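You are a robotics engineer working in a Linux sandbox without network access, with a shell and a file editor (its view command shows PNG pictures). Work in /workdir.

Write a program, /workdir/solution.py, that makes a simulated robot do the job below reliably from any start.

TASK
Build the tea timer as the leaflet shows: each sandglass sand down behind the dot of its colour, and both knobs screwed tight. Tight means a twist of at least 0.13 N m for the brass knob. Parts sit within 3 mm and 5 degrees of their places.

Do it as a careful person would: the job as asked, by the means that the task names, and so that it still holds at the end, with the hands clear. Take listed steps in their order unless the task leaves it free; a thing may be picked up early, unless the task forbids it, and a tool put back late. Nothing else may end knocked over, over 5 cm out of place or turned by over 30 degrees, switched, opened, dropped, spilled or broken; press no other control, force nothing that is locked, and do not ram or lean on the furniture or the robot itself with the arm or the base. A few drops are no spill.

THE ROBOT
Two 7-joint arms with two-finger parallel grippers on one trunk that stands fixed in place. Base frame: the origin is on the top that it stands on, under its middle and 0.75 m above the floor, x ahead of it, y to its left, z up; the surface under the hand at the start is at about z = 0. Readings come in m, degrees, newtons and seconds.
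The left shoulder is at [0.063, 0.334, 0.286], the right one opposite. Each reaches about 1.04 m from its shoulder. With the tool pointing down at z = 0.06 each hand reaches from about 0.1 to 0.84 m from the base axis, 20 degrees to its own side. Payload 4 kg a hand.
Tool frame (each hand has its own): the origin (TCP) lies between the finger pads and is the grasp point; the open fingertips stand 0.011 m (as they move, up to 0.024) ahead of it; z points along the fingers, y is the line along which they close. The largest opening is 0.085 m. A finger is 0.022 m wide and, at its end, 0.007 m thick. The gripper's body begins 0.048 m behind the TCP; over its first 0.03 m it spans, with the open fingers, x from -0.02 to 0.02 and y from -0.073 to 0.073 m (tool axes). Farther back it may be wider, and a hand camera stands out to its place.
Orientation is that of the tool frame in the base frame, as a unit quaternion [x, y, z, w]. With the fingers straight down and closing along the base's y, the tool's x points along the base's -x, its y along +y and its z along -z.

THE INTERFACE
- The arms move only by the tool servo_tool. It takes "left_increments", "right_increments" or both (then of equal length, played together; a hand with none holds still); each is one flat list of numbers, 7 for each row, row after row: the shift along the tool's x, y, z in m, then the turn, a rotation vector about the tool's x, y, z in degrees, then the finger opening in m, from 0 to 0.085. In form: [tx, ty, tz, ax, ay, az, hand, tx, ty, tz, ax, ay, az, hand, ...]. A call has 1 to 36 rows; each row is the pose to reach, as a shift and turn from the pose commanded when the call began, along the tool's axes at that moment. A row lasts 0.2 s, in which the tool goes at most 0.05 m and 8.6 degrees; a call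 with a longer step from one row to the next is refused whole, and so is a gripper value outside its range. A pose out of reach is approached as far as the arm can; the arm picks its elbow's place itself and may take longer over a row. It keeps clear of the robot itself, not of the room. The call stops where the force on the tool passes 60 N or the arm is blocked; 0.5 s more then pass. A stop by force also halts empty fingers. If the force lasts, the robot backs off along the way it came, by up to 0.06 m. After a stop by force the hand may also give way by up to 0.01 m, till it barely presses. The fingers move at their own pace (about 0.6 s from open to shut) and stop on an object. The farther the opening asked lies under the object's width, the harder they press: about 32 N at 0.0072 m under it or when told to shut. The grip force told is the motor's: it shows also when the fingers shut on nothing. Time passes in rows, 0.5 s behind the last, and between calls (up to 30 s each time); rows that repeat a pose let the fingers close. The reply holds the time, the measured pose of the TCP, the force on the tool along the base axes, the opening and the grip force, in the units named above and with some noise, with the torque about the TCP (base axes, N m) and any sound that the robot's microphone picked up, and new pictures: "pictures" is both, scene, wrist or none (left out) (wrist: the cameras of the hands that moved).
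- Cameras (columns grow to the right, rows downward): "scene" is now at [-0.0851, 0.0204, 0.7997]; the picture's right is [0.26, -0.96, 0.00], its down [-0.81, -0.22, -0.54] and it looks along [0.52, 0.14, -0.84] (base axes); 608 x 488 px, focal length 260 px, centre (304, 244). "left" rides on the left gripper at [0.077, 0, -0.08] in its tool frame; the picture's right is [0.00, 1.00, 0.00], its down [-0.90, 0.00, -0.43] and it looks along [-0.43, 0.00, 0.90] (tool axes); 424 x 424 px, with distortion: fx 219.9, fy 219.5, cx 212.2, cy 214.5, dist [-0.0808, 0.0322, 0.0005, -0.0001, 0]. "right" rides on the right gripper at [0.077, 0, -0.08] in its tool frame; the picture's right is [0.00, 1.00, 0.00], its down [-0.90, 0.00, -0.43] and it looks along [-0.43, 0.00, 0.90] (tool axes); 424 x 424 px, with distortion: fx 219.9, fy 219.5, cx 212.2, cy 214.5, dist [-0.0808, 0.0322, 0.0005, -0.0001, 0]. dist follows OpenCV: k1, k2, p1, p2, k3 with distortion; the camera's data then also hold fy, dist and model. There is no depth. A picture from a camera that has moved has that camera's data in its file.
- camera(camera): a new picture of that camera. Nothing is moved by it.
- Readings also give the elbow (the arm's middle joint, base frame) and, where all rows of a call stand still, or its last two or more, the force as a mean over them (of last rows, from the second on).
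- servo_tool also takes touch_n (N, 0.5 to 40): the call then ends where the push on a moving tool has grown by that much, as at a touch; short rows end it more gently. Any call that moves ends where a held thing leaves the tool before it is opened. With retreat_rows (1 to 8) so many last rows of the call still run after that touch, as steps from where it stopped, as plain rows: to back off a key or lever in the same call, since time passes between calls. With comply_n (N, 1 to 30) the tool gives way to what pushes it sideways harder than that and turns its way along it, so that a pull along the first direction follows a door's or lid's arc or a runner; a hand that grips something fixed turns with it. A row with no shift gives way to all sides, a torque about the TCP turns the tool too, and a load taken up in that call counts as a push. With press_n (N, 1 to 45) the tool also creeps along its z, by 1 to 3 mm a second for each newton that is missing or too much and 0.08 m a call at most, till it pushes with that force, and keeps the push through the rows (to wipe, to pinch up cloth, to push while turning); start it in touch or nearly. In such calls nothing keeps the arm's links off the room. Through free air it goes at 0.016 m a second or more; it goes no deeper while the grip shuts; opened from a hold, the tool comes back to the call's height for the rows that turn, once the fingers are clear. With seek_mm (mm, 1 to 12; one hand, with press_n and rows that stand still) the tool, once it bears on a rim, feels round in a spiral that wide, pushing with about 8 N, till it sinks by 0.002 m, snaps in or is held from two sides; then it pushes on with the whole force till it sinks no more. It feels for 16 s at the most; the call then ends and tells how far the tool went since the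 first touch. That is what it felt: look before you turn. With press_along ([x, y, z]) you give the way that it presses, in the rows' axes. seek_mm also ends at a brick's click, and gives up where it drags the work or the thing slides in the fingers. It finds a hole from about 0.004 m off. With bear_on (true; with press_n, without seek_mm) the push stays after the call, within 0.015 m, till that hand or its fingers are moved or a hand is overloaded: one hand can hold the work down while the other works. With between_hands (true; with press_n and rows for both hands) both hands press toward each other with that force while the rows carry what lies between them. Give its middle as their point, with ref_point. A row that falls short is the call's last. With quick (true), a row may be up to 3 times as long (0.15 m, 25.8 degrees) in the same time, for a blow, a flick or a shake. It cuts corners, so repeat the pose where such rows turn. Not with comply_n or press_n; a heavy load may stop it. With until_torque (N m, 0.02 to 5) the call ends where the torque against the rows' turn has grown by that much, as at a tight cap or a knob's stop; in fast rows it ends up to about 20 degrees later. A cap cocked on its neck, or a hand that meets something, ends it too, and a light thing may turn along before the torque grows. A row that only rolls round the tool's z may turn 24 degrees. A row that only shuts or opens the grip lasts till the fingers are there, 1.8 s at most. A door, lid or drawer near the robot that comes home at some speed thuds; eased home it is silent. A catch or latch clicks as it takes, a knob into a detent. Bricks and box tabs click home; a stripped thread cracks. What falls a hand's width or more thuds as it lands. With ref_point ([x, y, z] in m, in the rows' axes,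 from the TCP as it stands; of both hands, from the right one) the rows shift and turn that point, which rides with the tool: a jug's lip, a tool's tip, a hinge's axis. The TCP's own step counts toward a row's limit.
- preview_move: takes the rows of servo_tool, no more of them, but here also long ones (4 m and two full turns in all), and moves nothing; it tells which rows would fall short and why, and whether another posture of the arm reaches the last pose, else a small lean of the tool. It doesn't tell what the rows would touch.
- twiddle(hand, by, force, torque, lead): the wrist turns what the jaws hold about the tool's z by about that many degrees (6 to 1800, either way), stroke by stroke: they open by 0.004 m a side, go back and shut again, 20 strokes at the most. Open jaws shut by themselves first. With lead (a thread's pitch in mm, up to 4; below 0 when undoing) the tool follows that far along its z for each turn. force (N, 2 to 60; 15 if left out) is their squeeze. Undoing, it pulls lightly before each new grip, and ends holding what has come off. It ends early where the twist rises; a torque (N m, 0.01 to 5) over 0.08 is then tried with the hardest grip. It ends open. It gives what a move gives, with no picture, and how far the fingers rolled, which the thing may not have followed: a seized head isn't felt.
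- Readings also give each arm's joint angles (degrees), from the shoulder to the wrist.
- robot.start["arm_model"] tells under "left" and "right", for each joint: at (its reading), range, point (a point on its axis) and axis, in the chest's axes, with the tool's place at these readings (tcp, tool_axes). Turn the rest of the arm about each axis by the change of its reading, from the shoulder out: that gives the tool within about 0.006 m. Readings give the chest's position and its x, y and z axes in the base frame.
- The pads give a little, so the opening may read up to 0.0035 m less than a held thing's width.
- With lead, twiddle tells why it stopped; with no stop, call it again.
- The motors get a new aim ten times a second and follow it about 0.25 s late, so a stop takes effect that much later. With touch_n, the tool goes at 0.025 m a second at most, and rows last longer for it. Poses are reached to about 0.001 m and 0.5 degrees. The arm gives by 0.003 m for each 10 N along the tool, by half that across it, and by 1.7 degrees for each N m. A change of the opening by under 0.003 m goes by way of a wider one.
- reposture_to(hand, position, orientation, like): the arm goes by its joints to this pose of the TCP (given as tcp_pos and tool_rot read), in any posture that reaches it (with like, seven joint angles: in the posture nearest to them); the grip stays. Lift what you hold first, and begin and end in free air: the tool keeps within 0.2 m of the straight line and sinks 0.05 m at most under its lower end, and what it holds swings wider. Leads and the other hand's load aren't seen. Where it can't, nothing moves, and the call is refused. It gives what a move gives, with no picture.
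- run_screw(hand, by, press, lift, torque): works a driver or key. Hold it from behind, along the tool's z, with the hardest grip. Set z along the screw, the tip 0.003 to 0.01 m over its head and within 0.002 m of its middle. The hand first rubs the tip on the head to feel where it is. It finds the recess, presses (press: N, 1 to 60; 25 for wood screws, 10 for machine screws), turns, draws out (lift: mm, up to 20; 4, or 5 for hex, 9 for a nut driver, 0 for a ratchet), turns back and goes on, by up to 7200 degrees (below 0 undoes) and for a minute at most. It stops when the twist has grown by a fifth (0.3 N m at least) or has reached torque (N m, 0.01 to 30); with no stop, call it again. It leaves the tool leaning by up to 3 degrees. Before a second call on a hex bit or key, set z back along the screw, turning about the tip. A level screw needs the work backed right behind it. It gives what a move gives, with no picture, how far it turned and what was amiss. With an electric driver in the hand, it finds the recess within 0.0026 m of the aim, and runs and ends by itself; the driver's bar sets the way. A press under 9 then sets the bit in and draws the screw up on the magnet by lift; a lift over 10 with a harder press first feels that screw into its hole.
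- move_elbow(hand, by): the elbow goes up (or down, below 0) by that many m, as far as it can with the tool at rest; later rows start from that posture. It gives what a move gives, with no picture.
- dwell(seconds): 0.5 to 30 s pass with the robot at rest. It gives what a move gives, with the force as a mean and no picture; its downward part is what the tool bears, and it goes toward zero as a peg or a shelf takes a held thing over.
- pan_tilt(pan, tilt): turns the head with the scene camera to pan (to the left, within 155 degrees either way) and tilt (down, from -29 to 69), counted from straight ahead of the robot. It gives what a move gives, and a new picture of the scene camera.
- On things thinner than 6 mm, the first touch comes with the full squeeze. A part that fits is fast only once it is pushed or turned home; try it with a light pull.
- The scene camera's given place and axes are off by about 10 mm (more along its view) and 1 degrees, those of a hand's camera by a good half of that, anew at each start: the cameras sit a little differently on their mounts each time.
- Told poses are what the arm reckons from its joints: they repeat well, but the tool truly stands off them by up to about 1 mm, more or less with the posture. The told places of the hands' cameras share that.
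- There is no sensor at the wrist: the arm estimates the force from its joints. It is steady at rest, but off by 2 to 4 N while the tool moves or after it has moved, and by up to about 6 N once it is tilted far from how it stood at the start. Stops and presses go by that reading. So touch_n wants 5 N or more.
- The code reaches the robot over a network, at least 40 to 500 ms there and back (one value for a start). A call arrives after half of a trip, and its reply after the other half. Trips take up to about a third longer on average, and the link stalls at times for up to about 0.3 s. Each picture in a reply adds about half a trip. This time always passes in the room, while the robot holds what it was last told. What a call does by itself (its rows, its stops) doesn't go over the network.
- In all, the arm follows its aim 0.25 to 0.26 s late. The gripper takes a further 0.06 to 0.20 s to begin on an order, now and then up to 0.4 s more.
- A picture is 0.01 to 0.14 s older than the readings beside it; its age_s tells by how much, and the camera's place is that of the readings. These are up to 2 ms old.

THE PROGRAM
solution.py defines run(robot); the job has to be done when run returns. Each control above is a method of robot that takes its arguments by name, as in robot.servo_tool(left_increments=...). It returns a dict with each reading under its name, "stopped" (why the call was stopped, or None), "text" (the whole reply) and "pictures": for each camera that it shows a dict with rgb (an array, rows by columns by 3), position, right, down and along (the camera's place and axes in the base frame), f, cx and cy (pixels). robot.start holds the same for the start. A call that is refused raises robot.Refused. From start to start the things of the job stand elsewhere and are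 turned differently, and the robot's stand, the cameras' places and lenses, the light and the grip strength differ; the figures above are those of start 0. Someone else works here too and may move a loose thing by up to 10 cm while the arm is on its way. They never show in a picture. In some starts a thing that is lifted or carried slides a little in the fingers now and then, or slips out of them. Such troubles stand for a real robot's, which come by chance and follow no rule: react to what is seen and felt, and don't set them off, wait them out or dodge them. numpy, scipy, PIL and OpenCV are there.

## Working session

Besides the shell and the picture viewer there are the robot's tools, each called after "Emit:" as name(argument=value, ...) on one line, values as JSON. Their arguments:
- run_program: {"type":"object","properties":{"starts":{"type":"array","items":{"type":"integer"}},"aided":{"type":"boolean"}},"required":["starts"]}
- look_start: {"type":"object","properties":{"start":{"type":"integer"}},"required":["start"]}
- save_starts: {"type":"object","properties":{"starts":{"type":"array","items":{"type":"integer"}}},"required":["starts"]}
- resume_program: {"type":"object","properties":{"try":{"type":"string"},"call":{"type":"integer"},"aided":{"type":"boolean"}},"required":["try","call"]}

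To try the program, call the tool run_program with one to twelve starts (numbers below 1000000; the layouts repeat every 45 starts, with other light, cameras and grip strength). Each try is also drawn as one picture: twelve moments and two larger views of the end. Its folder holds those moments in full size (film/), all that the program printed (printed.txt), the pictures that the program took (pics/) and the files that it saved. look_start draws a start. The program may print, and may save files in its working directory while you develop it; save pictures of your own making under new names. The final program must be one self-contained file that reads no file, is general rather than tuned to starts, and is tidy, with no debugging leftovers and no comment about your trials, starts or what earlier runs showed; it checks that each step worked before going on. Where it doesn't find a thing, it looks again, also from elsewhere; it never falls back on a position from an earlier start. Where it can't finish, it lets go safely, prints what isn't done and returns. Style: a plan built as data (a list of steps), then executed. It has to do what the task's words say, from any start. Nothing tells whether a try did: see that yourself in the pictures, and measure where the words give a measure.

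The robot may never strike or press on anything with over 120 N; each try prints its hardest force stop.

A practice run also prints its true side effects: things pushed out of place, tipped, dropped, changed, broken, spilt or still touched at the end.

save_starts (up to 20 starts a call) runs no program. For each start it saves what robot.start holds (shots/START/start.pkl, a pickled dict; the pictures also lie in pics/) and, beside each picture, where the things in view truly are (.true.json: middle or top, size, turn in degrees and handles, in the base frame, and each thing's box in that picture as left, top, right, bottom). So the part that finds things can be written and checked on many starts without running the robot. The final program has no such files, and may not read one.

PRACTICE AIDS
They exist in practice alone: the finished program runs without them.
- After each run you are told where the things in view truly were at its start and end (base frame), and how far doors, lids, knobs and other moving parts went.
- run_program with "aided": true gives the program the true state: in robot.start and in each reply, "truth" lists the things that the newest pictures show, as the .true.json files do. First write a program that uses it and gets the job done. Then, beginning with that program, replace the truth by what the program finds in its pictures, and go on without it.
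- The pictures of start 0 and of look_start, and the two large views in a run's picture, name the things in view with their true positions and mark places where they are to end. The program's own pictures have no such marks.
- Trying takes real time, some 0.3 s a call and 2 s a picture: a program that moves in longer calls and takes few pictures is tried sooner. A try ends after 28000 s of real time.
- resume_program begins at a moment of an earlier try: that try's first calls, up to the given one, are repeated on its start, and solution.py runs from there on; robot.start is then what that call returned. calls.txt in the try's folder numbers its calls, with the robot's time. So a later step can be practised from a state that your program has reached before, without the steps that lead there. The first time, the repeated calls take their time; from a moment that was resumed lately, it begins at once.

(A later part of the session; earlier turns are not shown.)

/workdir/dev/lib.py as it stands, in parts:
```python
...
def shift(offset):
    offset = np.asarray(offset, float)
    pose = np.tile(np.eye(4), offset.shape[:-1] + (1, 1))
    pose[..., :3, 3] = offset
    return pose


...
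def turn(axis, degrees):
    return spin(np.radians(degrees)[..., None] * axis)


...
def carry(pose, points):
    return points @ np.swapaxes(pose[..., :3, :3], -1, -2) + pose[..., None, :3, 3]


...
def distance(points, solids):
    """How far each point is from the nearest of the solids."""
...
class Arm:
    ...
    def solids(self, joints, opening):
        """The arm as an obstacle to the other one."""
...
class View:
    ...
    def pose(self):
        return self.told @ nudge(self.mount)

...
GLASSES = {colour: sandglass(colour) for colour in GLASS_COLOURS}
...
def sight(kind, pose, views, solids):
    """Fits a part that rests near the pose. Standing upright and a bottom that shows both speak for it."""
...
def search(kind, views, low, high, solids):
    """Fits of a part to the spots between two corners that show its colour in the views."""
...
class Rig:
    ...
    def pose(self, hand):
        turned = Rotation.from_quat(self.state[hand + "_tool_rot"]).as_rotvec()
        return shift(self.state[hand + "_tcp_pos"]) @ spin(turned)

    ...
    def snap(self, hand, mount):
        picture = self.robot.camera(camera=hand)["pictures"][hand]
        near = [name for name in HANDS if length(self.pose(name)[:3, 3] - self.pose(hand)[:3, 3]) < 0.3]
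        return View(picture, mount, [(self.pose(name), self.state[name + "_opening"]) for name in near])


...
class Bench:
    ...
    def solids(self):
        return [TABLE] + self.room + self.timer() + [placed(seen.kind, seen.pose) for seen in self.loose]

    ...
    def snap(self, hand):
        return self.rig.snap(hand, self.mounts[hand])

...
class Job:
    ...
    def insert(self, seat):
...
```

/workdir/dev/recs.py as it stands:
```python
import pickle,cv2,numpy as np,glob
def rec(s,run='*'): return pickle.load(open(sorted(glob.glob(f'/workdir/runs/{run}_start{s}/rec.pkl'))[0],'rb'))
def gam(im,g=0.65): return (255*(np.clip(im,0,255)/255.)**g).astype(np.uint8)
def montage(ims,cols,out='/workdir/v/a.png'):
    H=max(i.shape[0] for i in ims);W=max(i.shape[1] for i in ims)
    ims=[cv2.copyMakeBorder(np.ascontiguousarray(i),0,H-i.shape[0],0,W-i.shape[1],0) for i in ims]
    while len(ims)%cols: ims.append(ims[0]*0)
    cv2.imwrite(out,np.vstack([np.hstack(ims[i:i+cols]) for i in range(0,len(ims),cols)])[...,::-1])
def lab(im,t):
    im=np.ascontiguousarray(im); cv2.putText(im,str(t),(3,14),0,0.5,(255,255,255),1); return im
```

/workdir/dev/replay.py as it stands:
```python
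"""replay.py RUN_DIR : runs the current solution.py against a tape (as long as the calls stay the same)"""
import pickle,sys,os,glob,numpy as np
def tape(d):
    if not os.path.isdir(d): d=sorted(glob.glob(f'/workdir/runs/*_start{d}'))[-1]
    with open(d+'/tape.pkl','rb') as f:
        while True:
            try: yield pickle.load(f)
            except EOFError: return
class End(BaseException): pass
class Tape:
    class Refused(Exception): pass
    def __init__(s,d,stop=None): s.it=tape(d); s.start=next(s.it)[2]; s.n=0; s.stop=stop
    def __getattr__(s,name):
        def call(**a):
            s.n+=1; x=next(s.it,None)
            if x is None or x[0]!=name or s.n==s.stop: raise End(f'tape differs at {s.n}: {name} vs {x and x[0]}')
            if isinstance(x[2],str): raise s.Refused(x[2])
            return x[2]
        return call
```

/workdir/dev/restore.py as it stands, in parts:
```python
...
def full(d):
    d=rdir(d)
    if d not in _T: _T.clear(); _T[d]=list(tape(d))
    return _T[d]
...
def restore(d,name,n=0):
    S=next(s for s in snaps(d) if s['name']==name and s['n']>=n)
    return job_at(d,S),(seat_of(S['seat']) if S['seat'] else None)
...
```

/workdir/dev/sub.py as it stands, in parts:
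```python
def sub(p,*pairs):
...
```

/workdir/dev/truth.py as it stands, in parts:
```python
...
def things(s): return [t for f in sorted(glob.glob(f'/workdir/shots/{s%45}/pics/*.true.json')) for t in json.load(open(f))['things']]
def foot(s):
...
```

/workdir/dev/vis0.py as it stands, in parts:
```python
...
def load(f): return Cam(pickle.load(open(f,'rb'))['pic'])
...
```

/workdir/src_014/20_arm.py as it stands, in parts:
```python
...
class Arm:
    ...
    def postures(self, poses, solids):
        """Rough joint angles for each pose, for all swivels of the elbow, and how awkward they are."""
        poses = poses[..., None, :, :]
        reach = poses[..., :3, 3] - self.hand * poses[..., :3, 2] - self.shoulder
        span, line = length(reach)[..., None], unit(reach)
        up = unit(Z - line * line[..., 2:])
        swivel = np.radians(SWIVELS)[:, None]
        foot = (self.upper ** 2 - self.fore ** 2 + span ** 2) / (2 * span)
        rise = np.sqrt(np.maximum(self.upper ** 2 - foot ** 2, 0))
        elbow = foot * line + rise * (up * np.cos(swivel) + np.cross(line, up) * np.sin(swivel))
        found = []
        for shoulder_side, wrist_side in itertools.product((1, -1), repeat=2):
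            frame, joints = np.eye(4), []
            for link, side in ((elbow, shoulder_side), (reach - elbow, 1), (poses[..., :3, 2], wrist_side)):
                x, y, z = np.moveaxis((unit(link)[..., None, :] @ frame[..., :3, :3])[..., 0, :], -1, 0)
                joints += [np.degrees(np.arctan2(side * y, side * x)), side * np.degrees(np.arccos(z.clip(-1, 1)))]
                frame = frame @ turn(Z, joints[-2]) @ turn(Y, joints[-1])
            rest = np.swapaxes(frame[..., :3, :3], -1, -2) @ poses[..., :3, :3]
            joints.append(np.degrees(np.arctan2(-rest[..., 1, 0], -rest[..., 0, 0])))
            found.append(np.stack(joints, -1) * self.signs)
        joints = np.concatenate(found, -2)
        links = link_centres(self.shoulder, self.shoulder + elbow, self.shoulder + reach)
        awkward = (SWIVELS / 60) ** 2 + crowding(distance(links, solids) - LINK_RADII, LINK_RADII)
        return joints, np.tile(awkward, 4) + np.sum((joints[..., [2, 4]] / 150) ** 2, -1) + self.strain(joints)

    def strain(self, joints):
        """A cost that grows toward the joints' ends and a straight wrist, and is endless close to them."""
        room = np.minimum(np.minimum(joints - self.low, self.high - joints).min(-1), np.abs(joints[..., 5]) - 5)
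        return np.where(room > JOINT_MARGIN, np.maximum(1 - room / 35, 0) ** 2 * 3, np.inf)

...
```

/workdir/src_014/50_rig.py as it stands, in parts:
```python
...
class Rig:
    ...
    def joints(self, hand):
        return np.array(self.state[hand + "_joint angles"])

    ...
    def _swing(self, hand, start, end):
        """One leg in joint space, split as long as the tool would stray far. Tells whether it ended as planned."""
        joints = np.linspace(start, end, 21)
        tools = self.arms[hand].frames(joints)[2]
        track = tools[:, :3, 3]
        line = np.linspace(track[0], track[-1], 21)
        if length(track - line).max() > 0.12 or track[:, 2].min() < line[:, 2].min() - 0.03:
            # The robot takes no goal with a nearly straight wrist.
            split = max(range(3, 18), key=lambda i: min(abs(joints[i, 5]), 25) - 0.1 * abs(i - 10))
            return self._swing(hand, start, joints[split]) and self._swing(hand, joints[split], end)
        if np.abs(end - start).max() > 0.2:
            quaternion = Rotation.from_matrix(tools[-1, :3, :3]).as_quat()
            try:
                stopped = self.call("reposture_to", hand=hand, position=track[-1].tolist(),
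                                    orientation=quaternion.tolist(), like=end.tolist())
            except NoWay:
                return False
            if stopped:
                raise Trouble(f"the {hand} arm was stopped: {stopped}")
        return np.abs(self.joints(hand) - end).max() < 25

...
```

```bash
cd /workdir/dev && python t22.py ../runs/014_start307 ../runs/014_start256 ../runs/014_start385 ../runs/014_start458 2>&1 | cut -c1-200; grep -h REFUSED ../runs/01[34]*/log.txt | cut -c1-330 | sed 's/^\[[0-9]* t[0-9]*\]//' | sort | uniq -c
```

```text
../runs/014_start307 140 stand head other own stray sink minj6 j6 span miss
[[  0.     0.05   0.02   0.09   0.     0.     0.51  18.82   8.34   0.1 ]
 [  0.03   0.06   0.02   0.09   0.     0.    18.27  19.18   9.13   0.2 ]
 [  0.05   0.09   0.03   0.1    0.     0.    20.57  25.95   9.92   0.25]
 [  0.05   0.13   0.14   0.18   0.02   0.    64.95  65.    39.21   0.94]
 [  0.05   0.19   0.22   0.23   0.11   0.    80.03  93.64 110.43   3.38]
 [  0.05   0.22   0.23   0.23   0.12   0.02  93.47 103.12 141.1   10.77]]
[[298.     0.05   0.16   0.1    0.23   0.09   0.     0.37  28.26  64.07]
 [299.     0.05   0.21   0.04   0.22   0.08   0.     0.63  34.76  61.86]
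 [300.     0.05   0.16   0.06   0.23   0.11   0.     0.2   28.61  81.04]
 [301.     0.05   0.21   0.02   0.23   0.1    0.     0.    29.04  56.14]
 [302.     0.05   0.08   0.04   0.22   0.12   0.     0.81  35.17  93.24]
 [306.     0.05   0.14   0.16   0.23   0.07   0.     0.6   27.75  56.25]
 [308.     0.05   0.14   0.16   0.23   0.07   0.     0.52  27.6   56.1 ]
 [310.     0.05   0.13   0.18   0.23   0.09   0.     0.64  26.58  62.2 ]
 [313.     0.05   0.15   0.23   0.23   0.08   0.     0.73  28.77  59.08]
 [314.     0.05   0.15   0.23   0.23   0.08   0.     0.57  29.12  59.58]
 [316.     0.05   0.15   0.22   0.22   0.11   0.     0.98  25.4   66.45]
 [319.     0.05   0.14   0.23   0.23   0.1    0.     0.64  26.97  53.37]
 [321.     0.05   0.14   0.23   0.23   0.11   0.     0.    28.4   54.9 ]
 [322.     0.05   0.14   0.12   0.23   0.1    0.     0.15  25.02  60.74]]
../runs/014_start256 202 stand head other own stray sink minj6 j6 span miss
[[  0.     0.03   0.01   0.1    0.     0.    45.5   45.7    6.62   0.05]
 [  0.03   0.05   0.02   0.12   0.     0.    49.9   51.48   7.65   0.11]
 [  0.05   0.08   0.02   0.14   0.     0.    53.04  58.09   8.89   0.2 ]
 [  0.05   0.15   0.16   0.18   0.03   0.    65.15  71.83  39.8    0.91]
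 [  0.05   0.18   0.2    0.2    0.11   0.01  90.37  98.04 117.18   3.02]
 [  0.05   0.2    0.21   0.21   0.12   0.03 102.1  105.36 266.18   8.51]]
[[314.     0.05   0.17   0.04   0.17   0.05   0.02  69.25  69.25 100.55]
 [315.     0.05   0.17   0.03   0.17   0.04   0.    82.26  82.26 117.5 ]]
../runs/014_start385 254 stand head other own stray sink minj6 j6 span miss
[[  0.03   0.05   0.02   0.06   0.     0.    39.4   39.55   8.02   0.06]
 [  0.04   0.06   0.02   0.08   0.     0.    42.1   45.26   8.18   0.09]
 [  0.05   0.08   0.03   0.11   0.     0.    47.66  53.69   9.68   0.18]
 [  0.05   0.14   0.14   0.19   0.03   0.    65.    73.09  37.17   0.7 ]
 [  0.05   0.18   0.2    0.21   0.1    0.01  85.6   96.1  104.96   3.16]
 [  0.05   0.2    0.21   0.21   0.12   0.03 101.22 105.63 231.97   5.13]]
[[181.     0.05   0.1    0.18   0.18   0.08   0.02  99.7  101.81  78.89]]
../runs/014_start458 182 stand head other own stray sink minj6 j6 span miss
[[  0.02   0.02   0.02   0.1    0.     0.     0.03  26.38   7.15   0.1 ]
 [  0.03   0.04   0.03   0.1    0.     0.    21.41  28.18   7.35   0.13]
 [  0.05   0.07   0.05   0.13   0.     0.    35.2   45.74   8.64   0.2 ]
 [  0.05   0.15   0.15   0.19   0.03   0.    65.    68.96  39.8    0.89]
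 [  0.05   0.19   0.2    0.21   0.11   0.01  87.19  96.47  95.6    2.63]
 [  0.05   0.2    0.23   0.23   0.12   0.02  97.1  105.36 147.51   5.  ]]
[[320.     0.05   0.02   0.02   0.18   0.09   0.    97.1  102.13  74.07]]
     44  REFUSED reposture_to it found no way there; nothing moved
```

```bash
cd /workdir && cat dev/sub.py dev/ks.sh && cat dev/kinsim.py && python - <<'E'
import pickle,glob
import numpy as np
J=[]
for s in range(47):
    d=pickle.load(open(f'shots/{s}/start.pkl','rb')); J.append(d['left_joint angles']+d['right_joint angles'])
J=np.array(J); print(J.min(0)); print(J.max(0))
E
```

```text
def sub(p,*pairs):
    p='/workdir/'+p; s=open(p).read()
    for a,b in pairs:
        if isinstance(a,tuple):
            i=s.index(a[0]); j=s.index(a[1],i) if a[1] else len(s); s=s[:i]+b+s[j:]
        else:
            assert s.count(a)==1,(p,a,s.count(a)); s=s.replace(a,b)
    open(p,'w').write(s)
#!/bin/bash
# ks.sh starts : kinsim on two cores
export OMP_NUM_THREADS=1 OPENBLAS_NUM_THREADS=1
printf '%s\n' "$@" | xargs -P2 -n1 timeout 280 python kinsim.py 2>&1 | sed 's/NOROUTE/N/g; s/Try \([0-9]\) to [^:]*:/T\1/g' | cut -c1-${W:-330}
"""kinsim.py starts : the whole plan on a kinematic stand-in with perfect sight (start+100: lying parts the other way round)"""
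import lib; from lib import *
import sys,pickle,truth,time
np.set_printoptions(precision=2,suppress=True,linewidth=200)
KN={'turned pillar':PILLAR,'walnut top plate':PLATE,'brass knob':KNOB,**{k.name:k for k in GLASSES.values()}}
class Fake:
    class Refused(Exception): pass
    def __init__(s,n):
        s.start=pickle.load(open(f'/workdir/shots/{n%100}/start.pkl','rb')); s.st=dict(s.start); s.arms={h:Arm(h,s.start) for h in HANDS}; s.calls=0; s.foot=shift(truth.foot(n%100))
        T=[]; s.parts=[]; s.held=None; s.tw=0
        for t in truth.things(n%100):
            if t['name'] in KN and not any(length(np.array(t['centre'])-u['centre'])<0.005 for u in T): T.append(t)
        for t in T:
            k=KN[t['name']]; P=shift(t['centre'])
            s.parts.append([k,P@turn(Z,t['yaw']) if k is PLATE else P if t['tilt']<10 else P@turn(Z,t['yaw']+(90 if n<100 else -90))@turn(Y,t['tilt'])])
    def tool(s,h): return s.arms[h].frames(np.array(s.st[h+'_joint angles']))[2]
    def put(s,h,q):
        T=s.arms[h].frames(q)[2]; s.st=dict(s.st); s.calls+=1
        s.st.update({h+'_joint angles':list(q),h+'_tcp_pos':list(T[:3,3]),h+'_tool_rot':list(Rotation.from_matrix(T[:3,:3]).as_quat()),'stopped':None})
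        if s.held and s.held[0]==h: s.held[1][1]=T@s.held[2]
        return s.st
    def reposture_to(s,hand,position,orientation,like):
        out.extend(['J6']*int(abs(like[5])<15)); s.st['time_s']+=np.abs(np.array(like)-s.st[hand+'_joint angles']).max()/20+.7; return s.put(hand,np.array(like))
    def servo_tool(s,**a):
        h='left' if 'left_increments' in a else 'right'; r=np.array(a[h+'_increments']).reshape(-1,7); q=np.array(s.st[h+'_joint angles'])
        P=s.tool(h)@nudge(np.c_[r[:,:3],np.radians(r[:,3:6])]); s.st['time_s']+=.2*len(r)+.7; o=r[-1,6]
        if s.held and s.held[0]==h:
            k=s.held[1][0]
            if o>k.width:
                p=s.held[1]; s.held=(other(h),p,np.linalg.inv(s.tool(other(h)))@p[1]) if s.st[other(h)+'_opening']==k.width else None
            else:
                o=k.width
                if 'touch_n' in a: P=P[:max(1,(lowest(k,P@s.held[2])>0).sum())]
        else:
            for p in s.parts:
                if o<p[0].width and distance(carry(s.tool(h),np.array([[0,0,0.018]])),[placed(*p)])[0]<0.001: s.held=s.held or (h,p,np.linalg.inv(s.tool(h))@p[1]); o=p[0].width
        s.st[h+'_opening']=o; Q=s.arms[h].follow(q,P)
        if (np.minimum(Q-s.arms[h].low,s.arms[h].high-Q)<2).any(): out.append('LIMIT')
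        return s.put(h,Q[-1])
    def dwell(s,seconds): return s.st
    def twiddle(s,hand,**a):
        s.tw+=1; s.servo_tool(**{hand+'_increments':[v for i in range(1,9) for v in(0,0,0,0,0,22.5*i,0.041)]}); s.st['stopped']='torque asked for' if s.tw%2==0 else None; return s.st
class V:
    def __init__(s,T): s.told=T; s.c=carry(T,CAMERA[None])[0]
    def ray(s,p): return unit(p-s.c)
Rig.snap=lambda s,h,m:V(s.pose(h))
lib.fit=lambda pieces,pose,*a,**k:Fit(pose,1.0)
lib.borne_out=lambda *a:1.0
lib.spot_foot=lambda *a:(1,F.foot,GLASS_COLOURS)
lib.calibrate=lambda *a:Fit(F.foot,1)
Bench.anchor=lambda *a:np.eye(4)
for k in KINDS: k.sign=no_sign
def review(s,views,centre,span,guess=None):
    if len(views)<3: out.append(f'v{len(views)}')
    ps=[Sighting(k,P,1.0) for k,P in F.parts if not(F.held and F.held[1][1] is P) and distance(P[:3,3]*(1,1,0),s.timer())>0]
    s.loose=ps; return sorted(ps,key=lambda p:length(p.pose[:3,3]-centre))
Bench.review=review
def lower(s,seat): s.rig.slide(s.held.hand,s.aim(seat,seat.height))
Job.lower=lower
def wrap(cls,n,after):
    raw=getattr(cls,n)
    def f(s,*a,**k): r=raw(s,*a,**k); after(s,r,*a); return r
    setattr(cls,n,f)
wrap(Job,'pick',lambda s,r,p,v,k:out.append(f"| {p.kind.name[:2]} {k.hand[0]}{angle(k.way.pose[:3,2],-p.pose[:3,2]):.0f}:{k.cost:.1f}"))
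wrap(Job,'meeting',lambda s,r,g:out.append(f"PASS {r[0].cost:.1f}+{r[1].cost:.1f}"))
def watched(s,r,seat):
    h=s.held.hand; c=V(s.rig.pose(other(h))).c; t=s.bench.seat_pose(seat._replace(height=lowest(seat.kind,shift(Z*seat.entry))+0.01))[:3,3]; ray=unit(t-c)
    out.append(f"w{length(t-c)*100:.0f}/{angle(ray,-Z):.0f}/{min(angle(ray*(1,1,0),s.rig.pose(h)[:3,1]*k) for k in(1,-1)):.0f}")
wrap(Job,'bring',watched)
rr=Rig.route
def route(s,h,g,b):
    try: return rr(s,h,g,b)
    except NoWay: out.append('NOROUTE'); raise
Rig.route=route
lib.print=lambda t:out.append('['+t+']') if 'built' not in t else 0
if __name__=='__main__':
  for n in map(int,sys.argv[1:]):
    F=Fake(n); out=[]; t0=time.time(); run(F); print(n,' '.join(out)[:900],f"|| {F.calls}c {F.st['time_s']:.0f}s {time.time()-t0:.0f}cpu",flush=True)
[-108.7  -42.2  -99.4   49.5  -39.3   69.8 -158.9  -51.3  -30.2  -92.9
   76.6  -24.1   66.9 -155.1]
[ 44.9  39.1  80.1 104.5  35.3  98.8 165.1 121.2  44.4  74.6 101.4  44.7
  89.9 151.1]
```

```bash
cd /workdir && cut -c1-230 runs/014_start535/log.txt | head -70
```

```text
[18 t49] calib left [-2.8 -3.3 -4.4] [ 0.7 -0.2 -0.2] [244.7 -49.9   0. ] 0.91
[29 t72] calib right [  1.9   2.6 -16. ] [0.1 0.7 0.4] [245.1 -50.9  -0.2] 0.87
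[36 t88] review 3 red sandglass 0.95 err[ 0.2  0.4 -1.6] tilt 0/0 | yellow sandglass 0.88 err[ 0.4 -0.1 -0.2] tilt 0/0
[47 t114] review 3 top plate 0.83 err[ 0.9 -0.6 -0.7] tilt 0/0 | pillar 0.92 err[0.8 0.3 0.6] tilt 0/0 | brass knob 0.92 err[ 0.2 -0.2 -1.1] tilt 0/0 | pillar 0.88 err[-0.1  0.1  0.9] tilt 0/0 | brass knob 0.70 err[-0.1 -0.7  0.1]
[55 t139] review 3 
[62 t153] review 3 
[68 t169] review 3 
[72 t175] RAISE route the right arm has no free way
[77 t193] review 3 
[85 t212] review 3 
[92 t230] review 3 
[103 t256] review 3 
[109 t273] RAISE route the left arm has no free way
[114 t288] review 3 
[114 t288] RAISE route the left arm has no free way
[114 t288] RAISE route the left arm has no free way
[115 t294] RAISE route the left arm has no free way
[132 t336] review 3 
[140 t352] review 3 
[149 t380] review 3 
[156 t402] review 3 
Traceback (most recent call last):
  File "solution.py", line 1726, in run
    try: _run(R)
         ~~~~^^^
  File "solution.py", line 1617, in run
    step.action(job, step.seat)
    ~~~~~~~~~~~^^^^^^^^^^^^^^^^
  File "solution.py", line 1683, in f
    try: r=raw(self,*a,**k)
           ~~~^^^^^^^^^^^^^
  File "solution.py", line 1530, in build
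    self.fetch(seat)
    ~~~~~~~~~~^^^^^^
  File "solution.py", line 1683, in f
    try: r=raw(self,*a,**k)
           ~~~^^^^^^^^^^^^^
  File "solution.py", line 1404, in fetch
    part, views = self.bench.locate(seat.kind, self.last_place)
                  ~~~~~~~~~~~~~~~~~^^^^^^^^^^^^^^^^^^^^^^^^^^^^
  File "solution.py", line 1166, in locate
    self.scan(spots.pop(0))
    ~~~~~~~~~^^^^^^^^^^^^^^
  File "solution.py", line 1128, in scan
    self.review(self.inspect(spot, 0.3), spot, 0.2)
                ~~~~~~~~~~~~^^^^^^^^^^^
  File "solution.py", line 1041, in inspect
    views = self.tour(hand, target, reach, count)
  File "solution.py", line 1032, in tour
    views.append(self.snap(hand))
                 ~~~~~~~~~^^^^^^
  File "solution.py", line 1021, in snap
    return self.rig.snap(hand, self.mounts[hand])
           ~~~~~~~~~~~~~^^^^^^^^^^^^^^^^^^^^^^^^^
  File "solution.py", line 959, in snap
    picture = self.robot.camera(camera=hand)["pictures"][hand]
              ~~~~~~~~~~~~~~~~~^^^^^^^^^^^^^
  File "solution.py", line 1658, in call
    if d>0.008 and k!=held and k not in s.handled and (k not in('turned pillar','brass knob','stoneware cup') or s.pics>25): s.say('MOVED',k,round(d*1000),t['centre'],t['tilt'])
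                                                                                                                                                                       ~^^^^^^^^
KeyError: 'tilt'
```

```bash
cd /workdir && python - <<'E'
import sys; sys.path.insert(0,'dev')
from sub import sub
sub('src/20_arm.py',
("for shoulder_side, wrist_side in itertools.product((1, -1), repeat=2):","for shoulder_side in (1, -1):"),
("(poses[..., :3, 2], wrist_side)","(poses[..., :3, 2], 1)"),
("np.tile(awkward, 4)","np.tile(awkward, 2)"),
("np.abs(joints[..., 5]) - 5)","joints[..., 5] - 5)"),
)
sub('src/50_rig.py',
("""            # The robot takes no goal with a nearly straight wrist.
            split = max(range(3, 18), key=lambda i: min(abs(joints[i, 5]), 25) - 0.1 * abs(i - 10))
            return self._swing(hand, start, joints[split]) and self._swing(hand, joints[split], end)
""","""            return self._swing(hand, start, joints[10]) and self._swing(hand, joints[10], end)
"""))
E
python build.py dev/x_log.py; cd dev; (./ks.sh $(seq 0 44) > /tmp/ks1.txt 2>&1 &) ; cat truth.py; python - <<'E'
import truth
print(truth.foot(40))
for t in truth.things(40): print(t['name'],t['centre'],t.get('tilt'),t.get('yaw'))
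E
cat ../src/45_find.py; cat pics.py
```

```text
1627 lines
import json,pickle,numpy as np,glob
def things(s): return [t for f in sorted(glob.glob(f'/workdir/shots/{s%45}/pics/*.true.json')) for t in json.load(open(f))['things']]
def foot(s):
    for n,o in(('electric kettle',(0.216,-0.14)),('kettle lid',(0.211,-0.172)),('tea timer leaflet',(0.387,0.155)),('water bottle',(0.405,0.473))):
        for t in things(s):
            if t['name']==n: return np.array([t['centre'][0]-o[0],t['centre'][1]-o[1],0])
    for t in things(s):
        if t['name']=='stoneware cup':
            for fx in(0.245,0.295):
                for fy in(-0.1,-0.05,0,0.05,0.1):
                    for ox in(0.174,0.275):
                        for oy in(-0.013,0.075):
                            if np.hypot(t['centre'][0]-fx-ox,t['centre'][1]-fy-oy)<0.004: return np.array([fx,fy,0])
    print('??',s,[(t['name'],t['centre']) for t in things(s)][8:]); return np.zeros(3)
if __name__=='__main__':
    seen={}
    for s in range(45):
        F=foot(s); print(s,np.round(F[:2],3),end='; ')
        for t in things(s):
            if not any(k in t['name'] for k in('sandglass','pillar','plate','knob','board')):
                seen.setdefault((t['name'],tuple(np.round(np.array(t['centre'])-F,2)+0),tuple(t.get('size',())),t.get('yaw')),set()).add(s)
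    print()
    for k,v in sorted(seen.items(),key=lambda kv:kv[0][0]): print(k[0],[float(x) for x in k[1]],k[2],k[3],len(v))
[ 0.245 -0.05   0.   ]
red sandglass [0.243, 0.221, 0.057] 0 -88.0
green sandglass [0.367, 0.062, 0.012] 90 -169.0
yellow sandglass [0.342, 0.244, 0.056] 0 98.0
turned pillar [0.315, -0.256, 0.05] 0 -94.0
turned pillar [0.31, -0.341, 0.05] 0 -94.0
walnut top plate [0.194, -0.293, 0.022] 0 -94.0
brass knob [0.277, -0.178, 0.01] 0 -129.0
brass knob [0.257, -0.337, 0.018] 0 176.0
kettle lid [0.456, -0.222, 0.207] None None
kettle lid button [0.452, -0.245, 0.148] None None
electric kettle [0.461, -0.19, 0.074] 0 -99.0
tea timer leaflet [0.632, 0.105, 0.147] 0 -90.0
kettle switch [0.451, -0.251, 0.016] None None
stoneware cup [0.419, 0.025, 0.035] 0 44.0
sandglass board [0.294, 0.182, 0.008] 0 -88.0
stoneware cup [0.527, 0.029, 0.035] 0 -90.0
red sandglass [0.243, 0.221, 0.057] 0 -88.0
green sandglass [0.367, 0.062, 0.012] 90 -169.0
yellow sandglass [0.342, 0.244, 0.056] 0 98.0
turned pillar [0.315, -0.256, 0.05] 0 -94.0
turned pillar [0.31, -0.341, 0.05] 0 -94.0
walnut top plate [0.194, -0.293, 0.022] 0 -94.0
brass knob [0.277, -0.178, 0.01] 0 -129.0
brass knob [0.257, -0.337, 0.018] 0 176.0
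kettle lid [0.456, -0.222, 0.207] None None
kettle lid button [0.452, -0.245, 0.148] None None
electric kettle [0.461, -0.19, 0.074] 0 -99.0
tea timer leaflet [0.632, 0.105, 0.147] 0 -90.0
kettle switch [0.451, -0.251, 0.016] None None
stoneware cup [0.419, 0.025, 0.035] 0 44.0
sandglass board [0.294, 0.182, 0.008] 0 -88.0
stoneware cup [0.527, 0.029, 0.035] 0 -90.0
red sandglass [0.243, 0.221, 0.057] 0 -88.0
green sandglass [0.367, 0.062, 0.012] 90 -169.0
yellow sandglass [0.342, 0.244, 0.056] 0 98.0
turned pillar [0.315, -0.256, 0.05] 0 -94.0
turned pillar [0.31, -0.341, 0.05] 0 -94.0
walnut top plate [0.194, -0.293, 0.022] 0 -94.0
brass knob [0.277, -0.178, 0.01] 0 -129.0
brass knob [0.257, -0.337, 0.018] 0 176.0
kettle lid [0.456, -0.222, 0.207] None None
kettle lid button [0.452, -0.245, 0.148] None None
electric kettle [0.461, -0.19, 0.074] 0 -99.0
tea timer leaflet [0.632, 0.105, 0.147] 0 -90.0
kettle switch [0.451, -0.251, 0.016] None None
stoneware cup [0.419, 0.025, 0.035] 0 44.0
sandglass board [0.294, 0.182, 0.008] 0 -88.0
stoneware cup [0.527, 0.029, 0.035] 0 -90.0
# ---------------------------------------------------------------- finding things

TRACKED, FOUND, SURE = 0.3, 0.45, 0.7  # shares of a thing's outline that the pictures bear out


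def lattice(low, high, cell):
    return np.stack(np.meshgrid(*[np.arange(a, b + 1e-9, cell) for a, b in zip(low, high)], indexing="ij"), -1)


def spot_foot(view, centre, span):
    """The best row of three dots on the foot's level: its score, the foot's pose and the dots' colours."""
    cell = 0.002
    grid = lattice((*(centre[:2] - span), FOOT_TOP), (*(centre[:2] + span), FOOT_TOP), cell)[:, :, 0]
    pixels = view.project(grid)
    radius = np.hypot(*np.mgrid[-8:9, -8:9])
    core, ring = radius <= 3, np.abs(radius - 7) <= 1
    blobs = {colour: cv2.filter2D(sample(view.colours[colour] * view.free, pixels), -1, core / core.sum() - ring / ring.sum())
             for colour in GLASS_COLOURS}
    best = (0.0, None, None)
    for bearing, colours in itertools.product(range(-80, 81, 4), itertools.permutations(GLASS_COLOURS)):
        facing = turn(Z, bearing)
        steps = np.round(carry(facing, DOTS - DOTS[1])[:, :2] / cell).astype(int)
        three = np.stack([np.roll(blobs[colour], -step, (0, 1)) for colour, step in zip(colours, steps)])
        score = 0.7 * three.min(0) + 0.3 * three.mean(0)
        if score.max() > best[0]:
            best = (score.max(), shift(grid.reshape(-1, 3)[np.argmax(score)]) @ facing @ shift(-DOTS[1]), colours)
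    return best


def calibrate(views, foot, colours):
    """Finds how a camera sits on its mount from its views of the foot, and with that the foot's pose."""
    mount = views[0].mount
    spots = [(view, *spot_foot(view, foot[:3, 3], 0.12)) for view in views]
    seen = [(view, view.project(carry(pose, DOTS))) for view, score, pose, order in spots if score > 0.35 and order == colours]
    if len(seen) < 3:
        return Fit(foot, 0.0)

    def moved(values):
        return foot @ shift((values[6] * MM, values[7] * MM, 0)) @ turn(Z, values[8])

    def misfit(values):
        mount[:] = values[:6] * np.repeat([0.006, 0.008], 3)
        return np.concatenate([(view.project(carry(moved(values), DOTS)) - pixels).ravel() for view, pixels in seen] + [values[:6]])

    values = least_squares(misfit, np.zeros(9), loss="soft_l1").x
    misfit(values)
    for view in views:
        view.mask_fingers()
    return fit(foot_pieces(colours), moved(values), views, (5, 5, 0.5, 0.1, 0.1, 3), mount=mount)


# A part as it was seen, and how much speaks for it.
Sighting = namedtuple("Sighting", "kind pose merit")


def sight(kind, pose, views, solids):
    """Fits a part that rests near the pose. Standing upright and a bottom that shows both speak for it."""
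    lean = 0.3 if abs(pose[2, 2]) > 0.999 else 15
    pose, support = fit(kind.pieces, pose, views, (8, 8, 8, lean, lean, 15), solids)
    sign = np.mean([kind.sign(kind, pose, view, solids) for view in views])
    if kind.sign is sand_sign and sign < -0.5 * (pose[2, 2] > 0.9):
        pose, sign = pose @ turn(X, 180), -sign
    return Sighting(kind, pose, support + 0.06 * (pose[2, 2] > 0.999) + 0.15 * sign)


def search(kind, views, low, high, solids):
    """Fits of a part to the spots between two corners that show its colour in the views."""
    cell = 0.004
    grid = lattice(low, high, cell).astype(np.float32)
    total, count = 0.0, 0.0
    for view in views:
        pixels = view.project(grid)
        both = sample(np.dstack([np.log(view.colours[kind.colour] + 0.2) * view.free, view.free]), pixels)
        total, count = total + both[..., 0], count + both[..., 1]
    volume = (np.exp(total / np.maximum(count, 1e-6)) - 0.2) * (count > 1.9)
    blobs = ndimage.gaussian_filter(volume, 1.2) - ndimage.gaussian_filter(volume, 4)
    peaks = (blobs > 0.1) & (blobs > 0.8 * ndimage.maximum_filter(blobs, 5))
    seeds = grid[peaks][np.argsort(-blobs[peaks])]
    seeds = seeds[distance(seeds, solids) > 0.006][:200000 // len(kind.rests)]
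    rests = np.array(kind.rests) @ shift(-kind.inside[0])
    poses = (shift(seeds)[:, None] @ rests)[np.abs(seeds[:, 2:] + lowest(kind, rests) - 0.012) < 0.022]

    def shown(points):
        return ndimage.map_coordinates(volume, np.moveaxis((carry(poses, points) - low) / cell, -1, 0), order=1).mean(-1)

    score = shown(kind.inside) - shown(kind.beside)
    anchors, found, least = carry(poses, kind.inside[:1])[:, 0], [], 0.15
    for _ in range(10):
        if score.max(initial=0) < least:
            break
        top = score.max()
        spot = length(anchors - anchors[np.argmax(score)]) < 0.012
        near, best = np.where(spot & (score > 0.6 * top), score, 0), None
        while near.max() > 0 and (best is None or best.merit > 0.35):
            start = poses[np.argmax(near)]
            seen = sight(kind, start, views, solids)
            best = seen if best is None or seen.merit > best.merit else best
            near[angle(poses[:, :3, 2], start[:3, 2]) < 40] = 0
        score[spot] = 0
        if best.merit > FOUND:
            found.append(best)
        if best.merit > SURE:
            least = max(least, 0.4 * top)
            score[distance(anchors, [placed(kind, best.pose)]) < 0.006] *= 0.7
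    return found


def identify(wanted, views, low, high, solids, guesses):
    """Finds as many as it can of the wanted parts. Parts of one colour compete for the spots that show it."""
    wanted, found = list(wanted), []
    for group in ([PLATE], KINDS[1:]):
        candidates = [seen for kind in group if kind in wanted for seen in search(kind, views, low, high, solids)]
        candidates = [seen for seen in candidates if distance(carry(seen.pose, seen.kind.inside), solids).min() > 0]
        candidates += [sight(guess.kind, guess.pose, views, solids) for guess in guesses if guess.kind in group]
        for seen in sorted(candidates, key=lambda seen: -seen.merit):
            taken = distance(carry(seen.pose, seen.kind.inside), [placed(*rival[:2]) for rival in found]).min() < 0
            if seen.kind in wanted and seen.merit > FOUND and not taken:
                wanted.remove(seen.kind)
                found.append(seen)
                solids = solids + [placed(seen.kind, seen.pose)]
    return found


"""pics.py START call... : montage of the pictures of these calls"""
import sys; from replay import tape; from recs import *
want=[int(a) for a in sys.argv[2:]]; ims=[]
for n,x in enumerate(tape(sys.argv[1])):
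    if n in want and not isinstance(x[2],str):
        for k,p in (x[2].get('pictures') or {}).items(): ims.append(lab(gam(p['rgb'])[::-1,::-1] if k!='scene' else gam(p['rgb']),f'{n} {k}'))
    if n>=max(want): break
montage(ims,min(3,len(ims)))
```

View /workdir/shots/40/pics/000_scene.png

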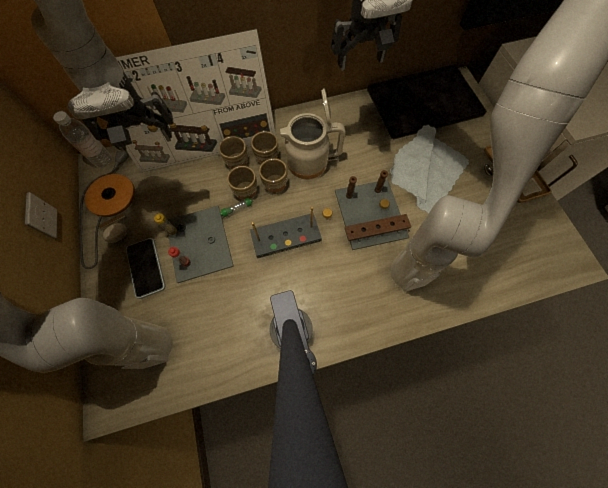

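```bash
cd /workdir/dev && cat ../src/30_view.py && python - <<'E'
from restore import *
T=full(535)
print([(n,x[1]['camera']) for n,x in enumerate(T) if x[0]=='camera'])
for n,x in enumerate(T):
    if x[0]=='camera':
        for t in x[2]['truth']:
            if 'green' in t['name']: print(n,t['centre'],t.get('tilt'),t.get('yaw'),t.get('box'))
E
```

```text
# ---------------------------------------------------------------- pictures

def ramp(value, low, high):
    return np.clip((value - low) / (high - low), 0, 1)


def sample(image, pixels):
    grid = pixels.astype(np.float32).reshape(len(pixels), -1, 2)
    return cv2.remap(image, grid, None, cv2.INTER_LINEAR).reshape(pixels.shape[:-1] + image.shape[2:])


def finger_blocks(opening):
    """Corner points, in the tool frame, of the parts of a gripper that stand in its camera's view."""
    half, tip = opening / 2, fingertip(opening)
    sections = [(0.011, half, half + 0.008, tip), (0.011, half, half + 0.0145, tip - 0.007),
                (0.011, half, half + 0.016, tip - 0.036), (0.02, half + 0.001, half + 0.034, tip - 0.044),
                (0.02, half + 0.001, half + 0.036, tip - 0.054), (0.02, 0.008, 0.075, -0.075)]
    blocks = [np.array([(x * wide, side * y, z) for wide, *ys, z in pair for x in (-1, 1) for y in ys])
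              for pair in zip(sections, sections[1:]) for side in (-1, 1)]
    return blocks + [np.array(list(itertools.product((-0.02, 0.02), (-0.04, 0.04), (-0.05, -0.075))))]


class View:
    """One picture of a hand camera. `mount` is the error of that camera's place, shared by all its views."""

    def __init__(self, picture, mount, grippers):
        self.mount = mount
        self.sway = 0.5 * MM  # how far the camera may be from where it is reckoned to be
        self.blocks = [carry(tool, block) for tool, opening in grippers for block in finger_blocks(opening)]
        axes = Rotation.from_matrix(np.c_[picture["right"], picture["down"], picture["along"]])
        self.told = shift(picture["position"]) @ spin(axes.as_rotvec())
        self.focal = np.array([picture["f"], picture["fy"]])
        self.centre = np.array([picture["cx"], picture["cy"]])
        self.distortion = picture["dist"]
        self.rgb = cv2.GaussianBlur(picture["rgb"].astype(np.float32), (0, 0), 0.6)
        self.mask_fingers()
        self.tints, self.colours = self._colours()

    def mask_fingers(self):
        self.free = np.ones(self.rgb.shape[:2], np.float32)
        for block in self.blocks:
            cv2.fillConvexPoly(self.free, cv2.convexHull(self.project(block).round().astype(np.int32)), 0)

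    def _colours(self):
        """How far each pixel leans to a colour, and how well it fits that material."""
        smooth = cv2.GaussianBlur(self.rgb, (0, 0), 0.7) + 4
        red, green, blue = np.moveaxis(np.log(smooth), -1, 0)
        redness = 0.91 * (red - green) + 0.41 * (blue - green)
        redness -= np.median(redness[self.free > 0])
        warmth = 0.41 * (red - green) - 0.91 * (blue - green)
        shade = 1 - ramp(red, np.log(22), np.log(130))  # shade makes a colour warmer, but hardly redder
        tints = {"green": -redness - 0.35 * warmth, "red": redness - 0.3 * warmth,
                 "yellow": warmth - 0.55 * shade, "light": red}
        pure_red = ramp(tints["red"], 0.12, 0.35)
        return tints, {"green": ramp(tints["green"], 0.0, 0.25) * ramp(-redness, 0.1, 0.3),
                       "red": pure_red,
                       "yellow": ramp(tints["yellow"], 0.45, 0.8) * ramp(-redness, -0.15, -0.02),
                       "walnut": ramp(redness - 0.08 * shade ** 4, 0.02, 0.1) * (1 - pure_red)}

    @property
    def pose(self):
        return self.told @ nudge(self.mount)

    def ray(self, point):
        return unit(point - self.pose[:3, 3])

    def project(self, points, pose=None):
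        pose = self.pose if pose is None else pose
        x, y, z = np.moveaxis(carry(np.linalg.inv(pose), points), -1, 0)
        z = np.maximum(z, 0.3 * np.hypot(x, y) + 1e-6)
        x, y = x / z, y / z
        k1, k2, p1, p2, k3 = self.distortion
        r = x * x + y * y
        gain = 1 + r * (k1 + r * (k2 + r * k3))
        bent = [x * gain + 2 * p1 * x * y + p2 * (r + 2 * x * x), y * gain + p1 * (r + 2 * y * y) + 2 * p2 * x * y]
        return np.stack(bent, -1) * self.focal + self.centre

    def sees(self, points, solids):
        """Which of the points lie in the picture, behind neither the fingers nor the solids."""
        rays = unit(self.pose[:3, 3] - points)[:, None] * np.arange(0.004, 0.16, 0.008)[:, None]
        return (sample(self.free, self.project(points)) > 0.99) & (distance(points[:, None] + rays, solids).min(1) > 0)


# A convex piece of a thing: its corner points and its material (None for clear glass).
Piece = namedtuple("Piece", "points colour")
# The pose that fits a thing's outline to the pictures, and how much of that outline they bear out.
Fit = namedtuple("Fit", "pose support")


def lathe(colour, profile, x=0.0, y=0.0):
    """A round piece from its (radius, height) profile in mm."""
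    around = np.linspace(0, 2 * np.pi, 24, endpoint=False)
    rings = [np.c_[x + r * np.cos(around), y + r * np.sin(around), np.full(24, z)] for r, z in profile]
    return Piece(np.vstack(rings) * MM, colour)


def silhouette(view, piece, pose):
    """The corners of a piece's outline, their pixels, and the sides that lead on from them."""
    pixels = view.project(carry(pose, piece.points))
    order = cv2.convexHull(pixels.astype(np.float32), returnPoints=False)[:, 0]
    return piece.points[order], pixels[order], np.roll(pixels[order], -1, 0) - pixels[order]


def outward(sides):
    return unit(sides[:, ::-1] * (1, -1))


def beyond(pixels, shape):
    """How far outside a silhouette the pixels lie."""
    return np.sum((pixels[:, None] - shape[1]) * outward(shape[2]), -1).max(1)


def outline(view, pieces, pose, solids):
    """For each piece, the points of its outline that the view sees, and their outward normals in pixels."""
    shapes = [silhouette(view, piece, pose) for piece in pieces]
    depths = [length(carry(pose, piece.points).mean(0) - view.pose[:3, 3]) for piece in pieces]
    for piece, (corners, _, sides), depth in zip(pieces, shapes, depths):
        marks = np.r_[0, np.cumsum(length(sides))]
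        if piece.colour is None or not 10 < marks[-1] < 2500:
            continue
        place = np.interp(np.arange(0, marks[-1], 2.5), marks, np.arange(len(marks)))
        side = place.astype(int)
        points = corners[side] + (place - side)[:, None] * (np.roll(corners, -1, 0) - corners)[side]
        pixels = view.project(carry(pose, points))
        keep = view.sees(carry(pose, points), solids)
        for cover, shape, cover_depth in zip(pieces, shapes, depths):
            if cover is not piece and (cover.colour == piece.colour or cover_depth < depth):
                keep &= beyond(pixels, shape) > 0.7
        if keep.any():
            yield points[keep], outward(sides)[side[keep]], piece.colour


def find_edges(view, pixels, normals, colour, span):
    """Where, within `span` pixels along each normal, the colour ends, and how clearly."""
    steps = np.arange(-span - 3, span + 3.1, 0.5)
    lines = pixels[:, None] + normals[:, None] * steps[:, None]
    drop = ndimage.correlate1d(sample(view.colours[colour], lines), np.repeat([0.2, 0, -0.2], [5, 1, 5]), axis=1)
    contrast = length(np.gradient(sample(view.rgb, lines), axis=1))
    contrast /= contrast.max(1, keepdims=True) + 1e-3
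    score = np.maximum(drop, 0) * contrast * np.exp(-0.5 * (steps / (span + 1)) ** 2)
    rows, best = np.arange(len(pixels)), np.argmax(score[:, 6:-6], 1) + 6
    before, peak, after = (score[rows, best + k] for k in (-1, 0, 1))
    offset = steps[best] + np.clip(0.25 * (after - before) / (2 * peak - before - after + 1e-6), -0.5, 0.5)
    clear = ramp(drop[rows, best], 0.15, 0.5) * sample(view.free, lines[rows, best + 2])
    return pixels + normals * offset[:, None], clear


def fit(pieces, pose, views, spread, solids=(), frame=None, spans=(6, 4, 3, 2, 2), mount=None):
    """Draws a thing's outline onto the edges in the views.

    `spread` tells how far the pose may be off, along and about the axes of `frame` (mm and
    degrees). With `mount`, that camera error is corrected as well, in place.
    """
    frame = shift(pose[:3, 3]) if frame is None else frame
    local = np.linalg.inv(frame) @ pose
    mount_spread = np.zeros(6) if mount is None else np.repeat([6.0, 0.5], 3)
    scale = np.r_[spread, mount_spread] * np.tile(np.repeat([MM, np.radians(1)], 3), 2)
    state = np.zeros(12 + 3 * len(views))  # the thing's pose, the mount, each camera's sway
    if mount is not None:
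        state[6:12] = mount / scale[6:]
    trials = np.vstack([np.zeros(15), np.eye(15) * 1e-3])
    support = 0.0
    for span in spans:
        slopes, gaps, weights = [], [], []
        for number, view in enumerate(views):
            used = np.r_[:12, 12 + 3 * number:15 + 3 * number]
            values = (state[used] + trials) * np.r_[scale, np.full(3, view.sway)]
            poses = shift(values[:, 12:]) @ frame @ nudge(values[:, :6]) @ local
            cameras = view.told @ nudge(values[:, 6:12]) if view.mount is mount else view.pose
            for points, normals, colour in outline(view, pieces, poses[0], solids):
                pixels = view.project(carry(poses, points), cameras)
                edges, clear = find_edges(view, pixels[0], normals, colour, span)
                slopes.append(np.zeros((len(points), len(state))))
                slopes[-1][:, used] = np.sum((pixels[1:] - pixels[0]) * normals, -1).T / 1e-3
                gaps.append(np.sum((edges - pixels[0]) * normals, -1))
                weights.append(clear)
        if not slopes:
            return Fit(pose, 0.0)
        slopes, gaps, weights = np.vstack(slopes), np.concatenate(gaps), np.concatenate(weights)
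        step = np.zeros(len(state))
        for _ in range(5):
            robust = slopes.T * (weights / (1 + ((gaps - slopes @ step) / (0.3 * span + 0.1)) ** 2) ** 2)
            step = np.linalg.solve(robust @ slopes + np.eye(len(state)), robust @ gaps - state)
        state += step
        support = np.sum(weights / (1 + ((gaps - slopes @ step) / 1.2) ** 4)) / (len(gaps) + 10)
        if mount is not None:
            mount[:] = state[6:12] * scale[6:]
    return Fit(frame @ nudge(state[:6] * scale[:6]) @ local, support)


def borne_out(pieces, pose, view, solids):
    """The share of a thing's outline that one view bears out."""
    return fit(pieces, pose, [view], np.full(6, 1e-3), solids, spans=(3, 2)).support


[(7, 'left'), (9, 'left'), (11, 'left'), (13, 'left'), (18, 'left'), (22, 'right'), (25, 'right'), (27, 'right'), (29, 'right'), (32, 'left'), (34, 'left'), (36, 'left'), (41, 'right'), (45, 'right'), (47, 'right'), (51, 'right'), (53, 'right'), (55, 'right'), (57, 'right'), (59, 'right'), (62, 'right'), (64, 'right'), (66, 'right'), (68, 'right'), (70, 'right'), (72, 'right'), (77, 'right'), (81, 'right'), (83, 'right'), (85, 'right'), (88, 'left'), (90, 'left'), (92, 'left'), (95, 'right'), (99, 'right'), (103, 'right'), (107, 'left'), (109, 'left'), (114, 'left'), (123, 'right'), (127, 'right'), (132, 'right'), (136, 'left'), (138, 'left'), (140, 'left'), (143, 'right'), (146, 'right'), (149, 'right'), (152, 'left'), (154, 'left'), (156, 'left'), (159, 'right')]
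7 [0.367, 0.062, 0.012] 90 -169.0 None
9 [0.367, 0.062, 0.012] 90 -169.0 None
11 [0.367, 0.062, 0.012] 90 -169.0 None
13 [0.367, 0.062, 0.012] 90 -169.0 None
18 [0.367, 0.062, 0.012] 90 -169.0 None
22 [0.367, 0.062, 0.012] 90 -169.0 None
25 [0.367, 0.062, 0.012] 90 -169.0 None
27 [0.367, 0.062, 0.012] 90 -169.0 None
29 [0.367, 0.062, 0.012] 90 -169.0 None
32 [0.367, 0.062, 0.012] 90 -169.0 None
34 [0.367, 0.062, 0.012] 90 -169.0 None
36 [0.367, 0.062, 0.012] 90 -169.0 None
41 [0.367, 0.062, 0.012] 90 -169.0 None
45 [0.367, 0.062, 0.012] 90 -169.0 None
47 [0.367, 0.062, 0.012] 90 -169.0 None
51 [0.367, 0.062, 0.012] 90 -169.0 None
53 [0.367, 0.062, 0.012] 90 -169.0 None
55 [0.367, 0.062, 0.012] 90 -169.0 None
57 [0.367, 0.062, 0.012] 90 -169.0 None
59 [0.367, 0.062, 0.012] 90 -169.0 None
62 [0.367, 0.062, 0.012] 90 -169.0 None
64 [0.367, 0.062, 0.012] 90 -169.0 None
66 [0.367, 0.062, 0.012] 90 -169.0 None
68 [0.367, 0.062, 0.012] 90 -169.0 None
70 [0.367, 0.062, 0.012] 90 -169.0 None
72 [0.367, 0.062, 0.012] 90 -169.0 None
77 [0.367, 0.062, 0.012] 90 -169.0 None
81 [0.367, 0.062, 0.012] 90 -169.0 None
83 [0.367, 0.062, 0.012] 90 -169.0 None
85 [0.367, 0.062, 0.012] 90 -169.0 None
88 [0.367, 0.062, 0.012] 90 -169.0 None
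90 [0.367, 0.062, 0.012] 90 -169.0 None
92 [0.367, 0.062, 0.012] 90 -169.0 None
95 [0.367, 0.062, 0.012] 90 -169.0 None
99 [0.367, 0.062, 0.012] 90 -169.0 None
103 [0.367, 0.062, 0.012] 90 -169.0 None
107 [0.367, 0.062, 0.012] 90 -169.0 None
109 [0.367, 0.062, 0.012] 90 -169.0 None
114 [0.367, 0.062, 0.012] 90 -169.0 None
123 [0.367, 0.062, 0.012] 90 -169.0 None
127 [0.367, 0.062, 0.012] 90 -169.0 None
132 [0.367, 0.062, 0.012] 90 -169.0 None
136 [0.367, 0.062, 0.012] 90 -169.0 None
138 [0.367, 0.062, 0.012] 90 -169.0 None
140 [0.367, 0.062, 0.012] 90 -169.0 None
143 [0.367, 0.062, 0.012] 90 -169.0 None
146 [0.367, 0.062, 0.012] 90 -169.0 None
149 [0.367, 0.062, 0.012] 90 -169.0 None
152 [0.367, 0.062, 0.012] 90 -169.0 None
154 [0.367, 0.062, 0.012] 90 -169.0 None
156 [0.367, 0.062, 0.012] 90 -169.0 None
159 [0.367, 0.062, 0.012] 90 -169.0 None
```

```bash
cd /workdir/dev && python pics.py ../runs/014_start535 32 34 36 51 53 55 && python - <<'E'
from restore import *
job,_=restore(535,'review',36)
b=job.bench; T=full(535)
def view(n):
    st=next(x[2] for x in T[n::-1] if not isinstance(x[2],str) and x[0]!='camera'); job.rig.state=st; job.rig.robot.n=n-1
    return b.snap(T[n][1]['camera'])
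k=GLASSES['green']
P=shift((0.367,0.062,0.012))@turn(Z,-169+90)@turn(Y,90)
print(carry(P,k.inside)*1000); print(distance(carry(P,k.inside),b.solids()[1:])*1000)
for ns in((32,34,36),(51,53,55)):
    vs=[view(n) for n in ns]
    s=sight(k,P,vs,b.solids()[1:]); print(s.merit,s.pose[:3,3]*1000,distance(carry(s.pose,k.inside),b.solids()[1:])*1000)
    c=np.array([0.28,0.17,0.03]) if ns[0]==32 else np.array([0.28,-0.05,0.03])
    print([(x.merit,x.pose[:3,3]) for x in search(k,vs,np.r_[c[:2]-.2,0],np.r_[c[:2]+.2,.13],b.solids()[1:])])
E
```

```text
[[374.1  25.7  12. ]
 [359.9  98.3  12. ]
 [379.9  26.8  12. ]
 [365.8  99.5  12. ]
 [368.2  24.5  12. ]
 [354.1  97.2  12. ]
 [374.1  25.7   6. ]
 [359.9  98.3   6. ]
 [379.9  26.8   6. ]
 [365.8  99.5   6. ]
 [368.2  24.5   6. ]
 [354.1  97.2   6. ]
 [374.1  25.7  18. ]
 [359.9  98.3  18. ]
 [379.9  26.8  18. ]
 [365.8  99.5  18. ]
 [368.2  24.5  18. ]
 [354.1  97.2  18. ]]
[ 4.1 53.9 -1.8 51.3  9.9 56.8  4.1 53.9 -1.8 51.3  9.9 56.8  4.1 53.9 -1.8 51.3  9.9 56.8]
0.8297836345192314 [367.7  61.6  11.3] [ 3.4 53.1 -2.4 50.4  9.3 56.   3.6 53.2 -2.2 50.6  9.5 56.2  3.2 52.9 -2.6 50.3  9.1 55.8]
[(np.float64(0.8312316338237323), array([0.4, 0.1, 0. ])), (np.float64(0.8367933497679261), array([0.4, 0.1, 0. ]))]
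0.748275986160698 [367.   61.5  11.2] [ 3.9 53.6 -1.9 51.   9.8 56.5  3.6 53.4 -2.2 50.8  9.5 56.3  4.3 53.8 -1.6 51.2 10.1 56.7]
[(np.float64(0.7607448850979008), array([0.4, 0.1, 0. ])), (np.float64(0.7646198569345419), array([0.4, 0.1, 0. ])), (np.float64(0.7598805542908492), array([0.4, 0.1, 0. ]))]
```

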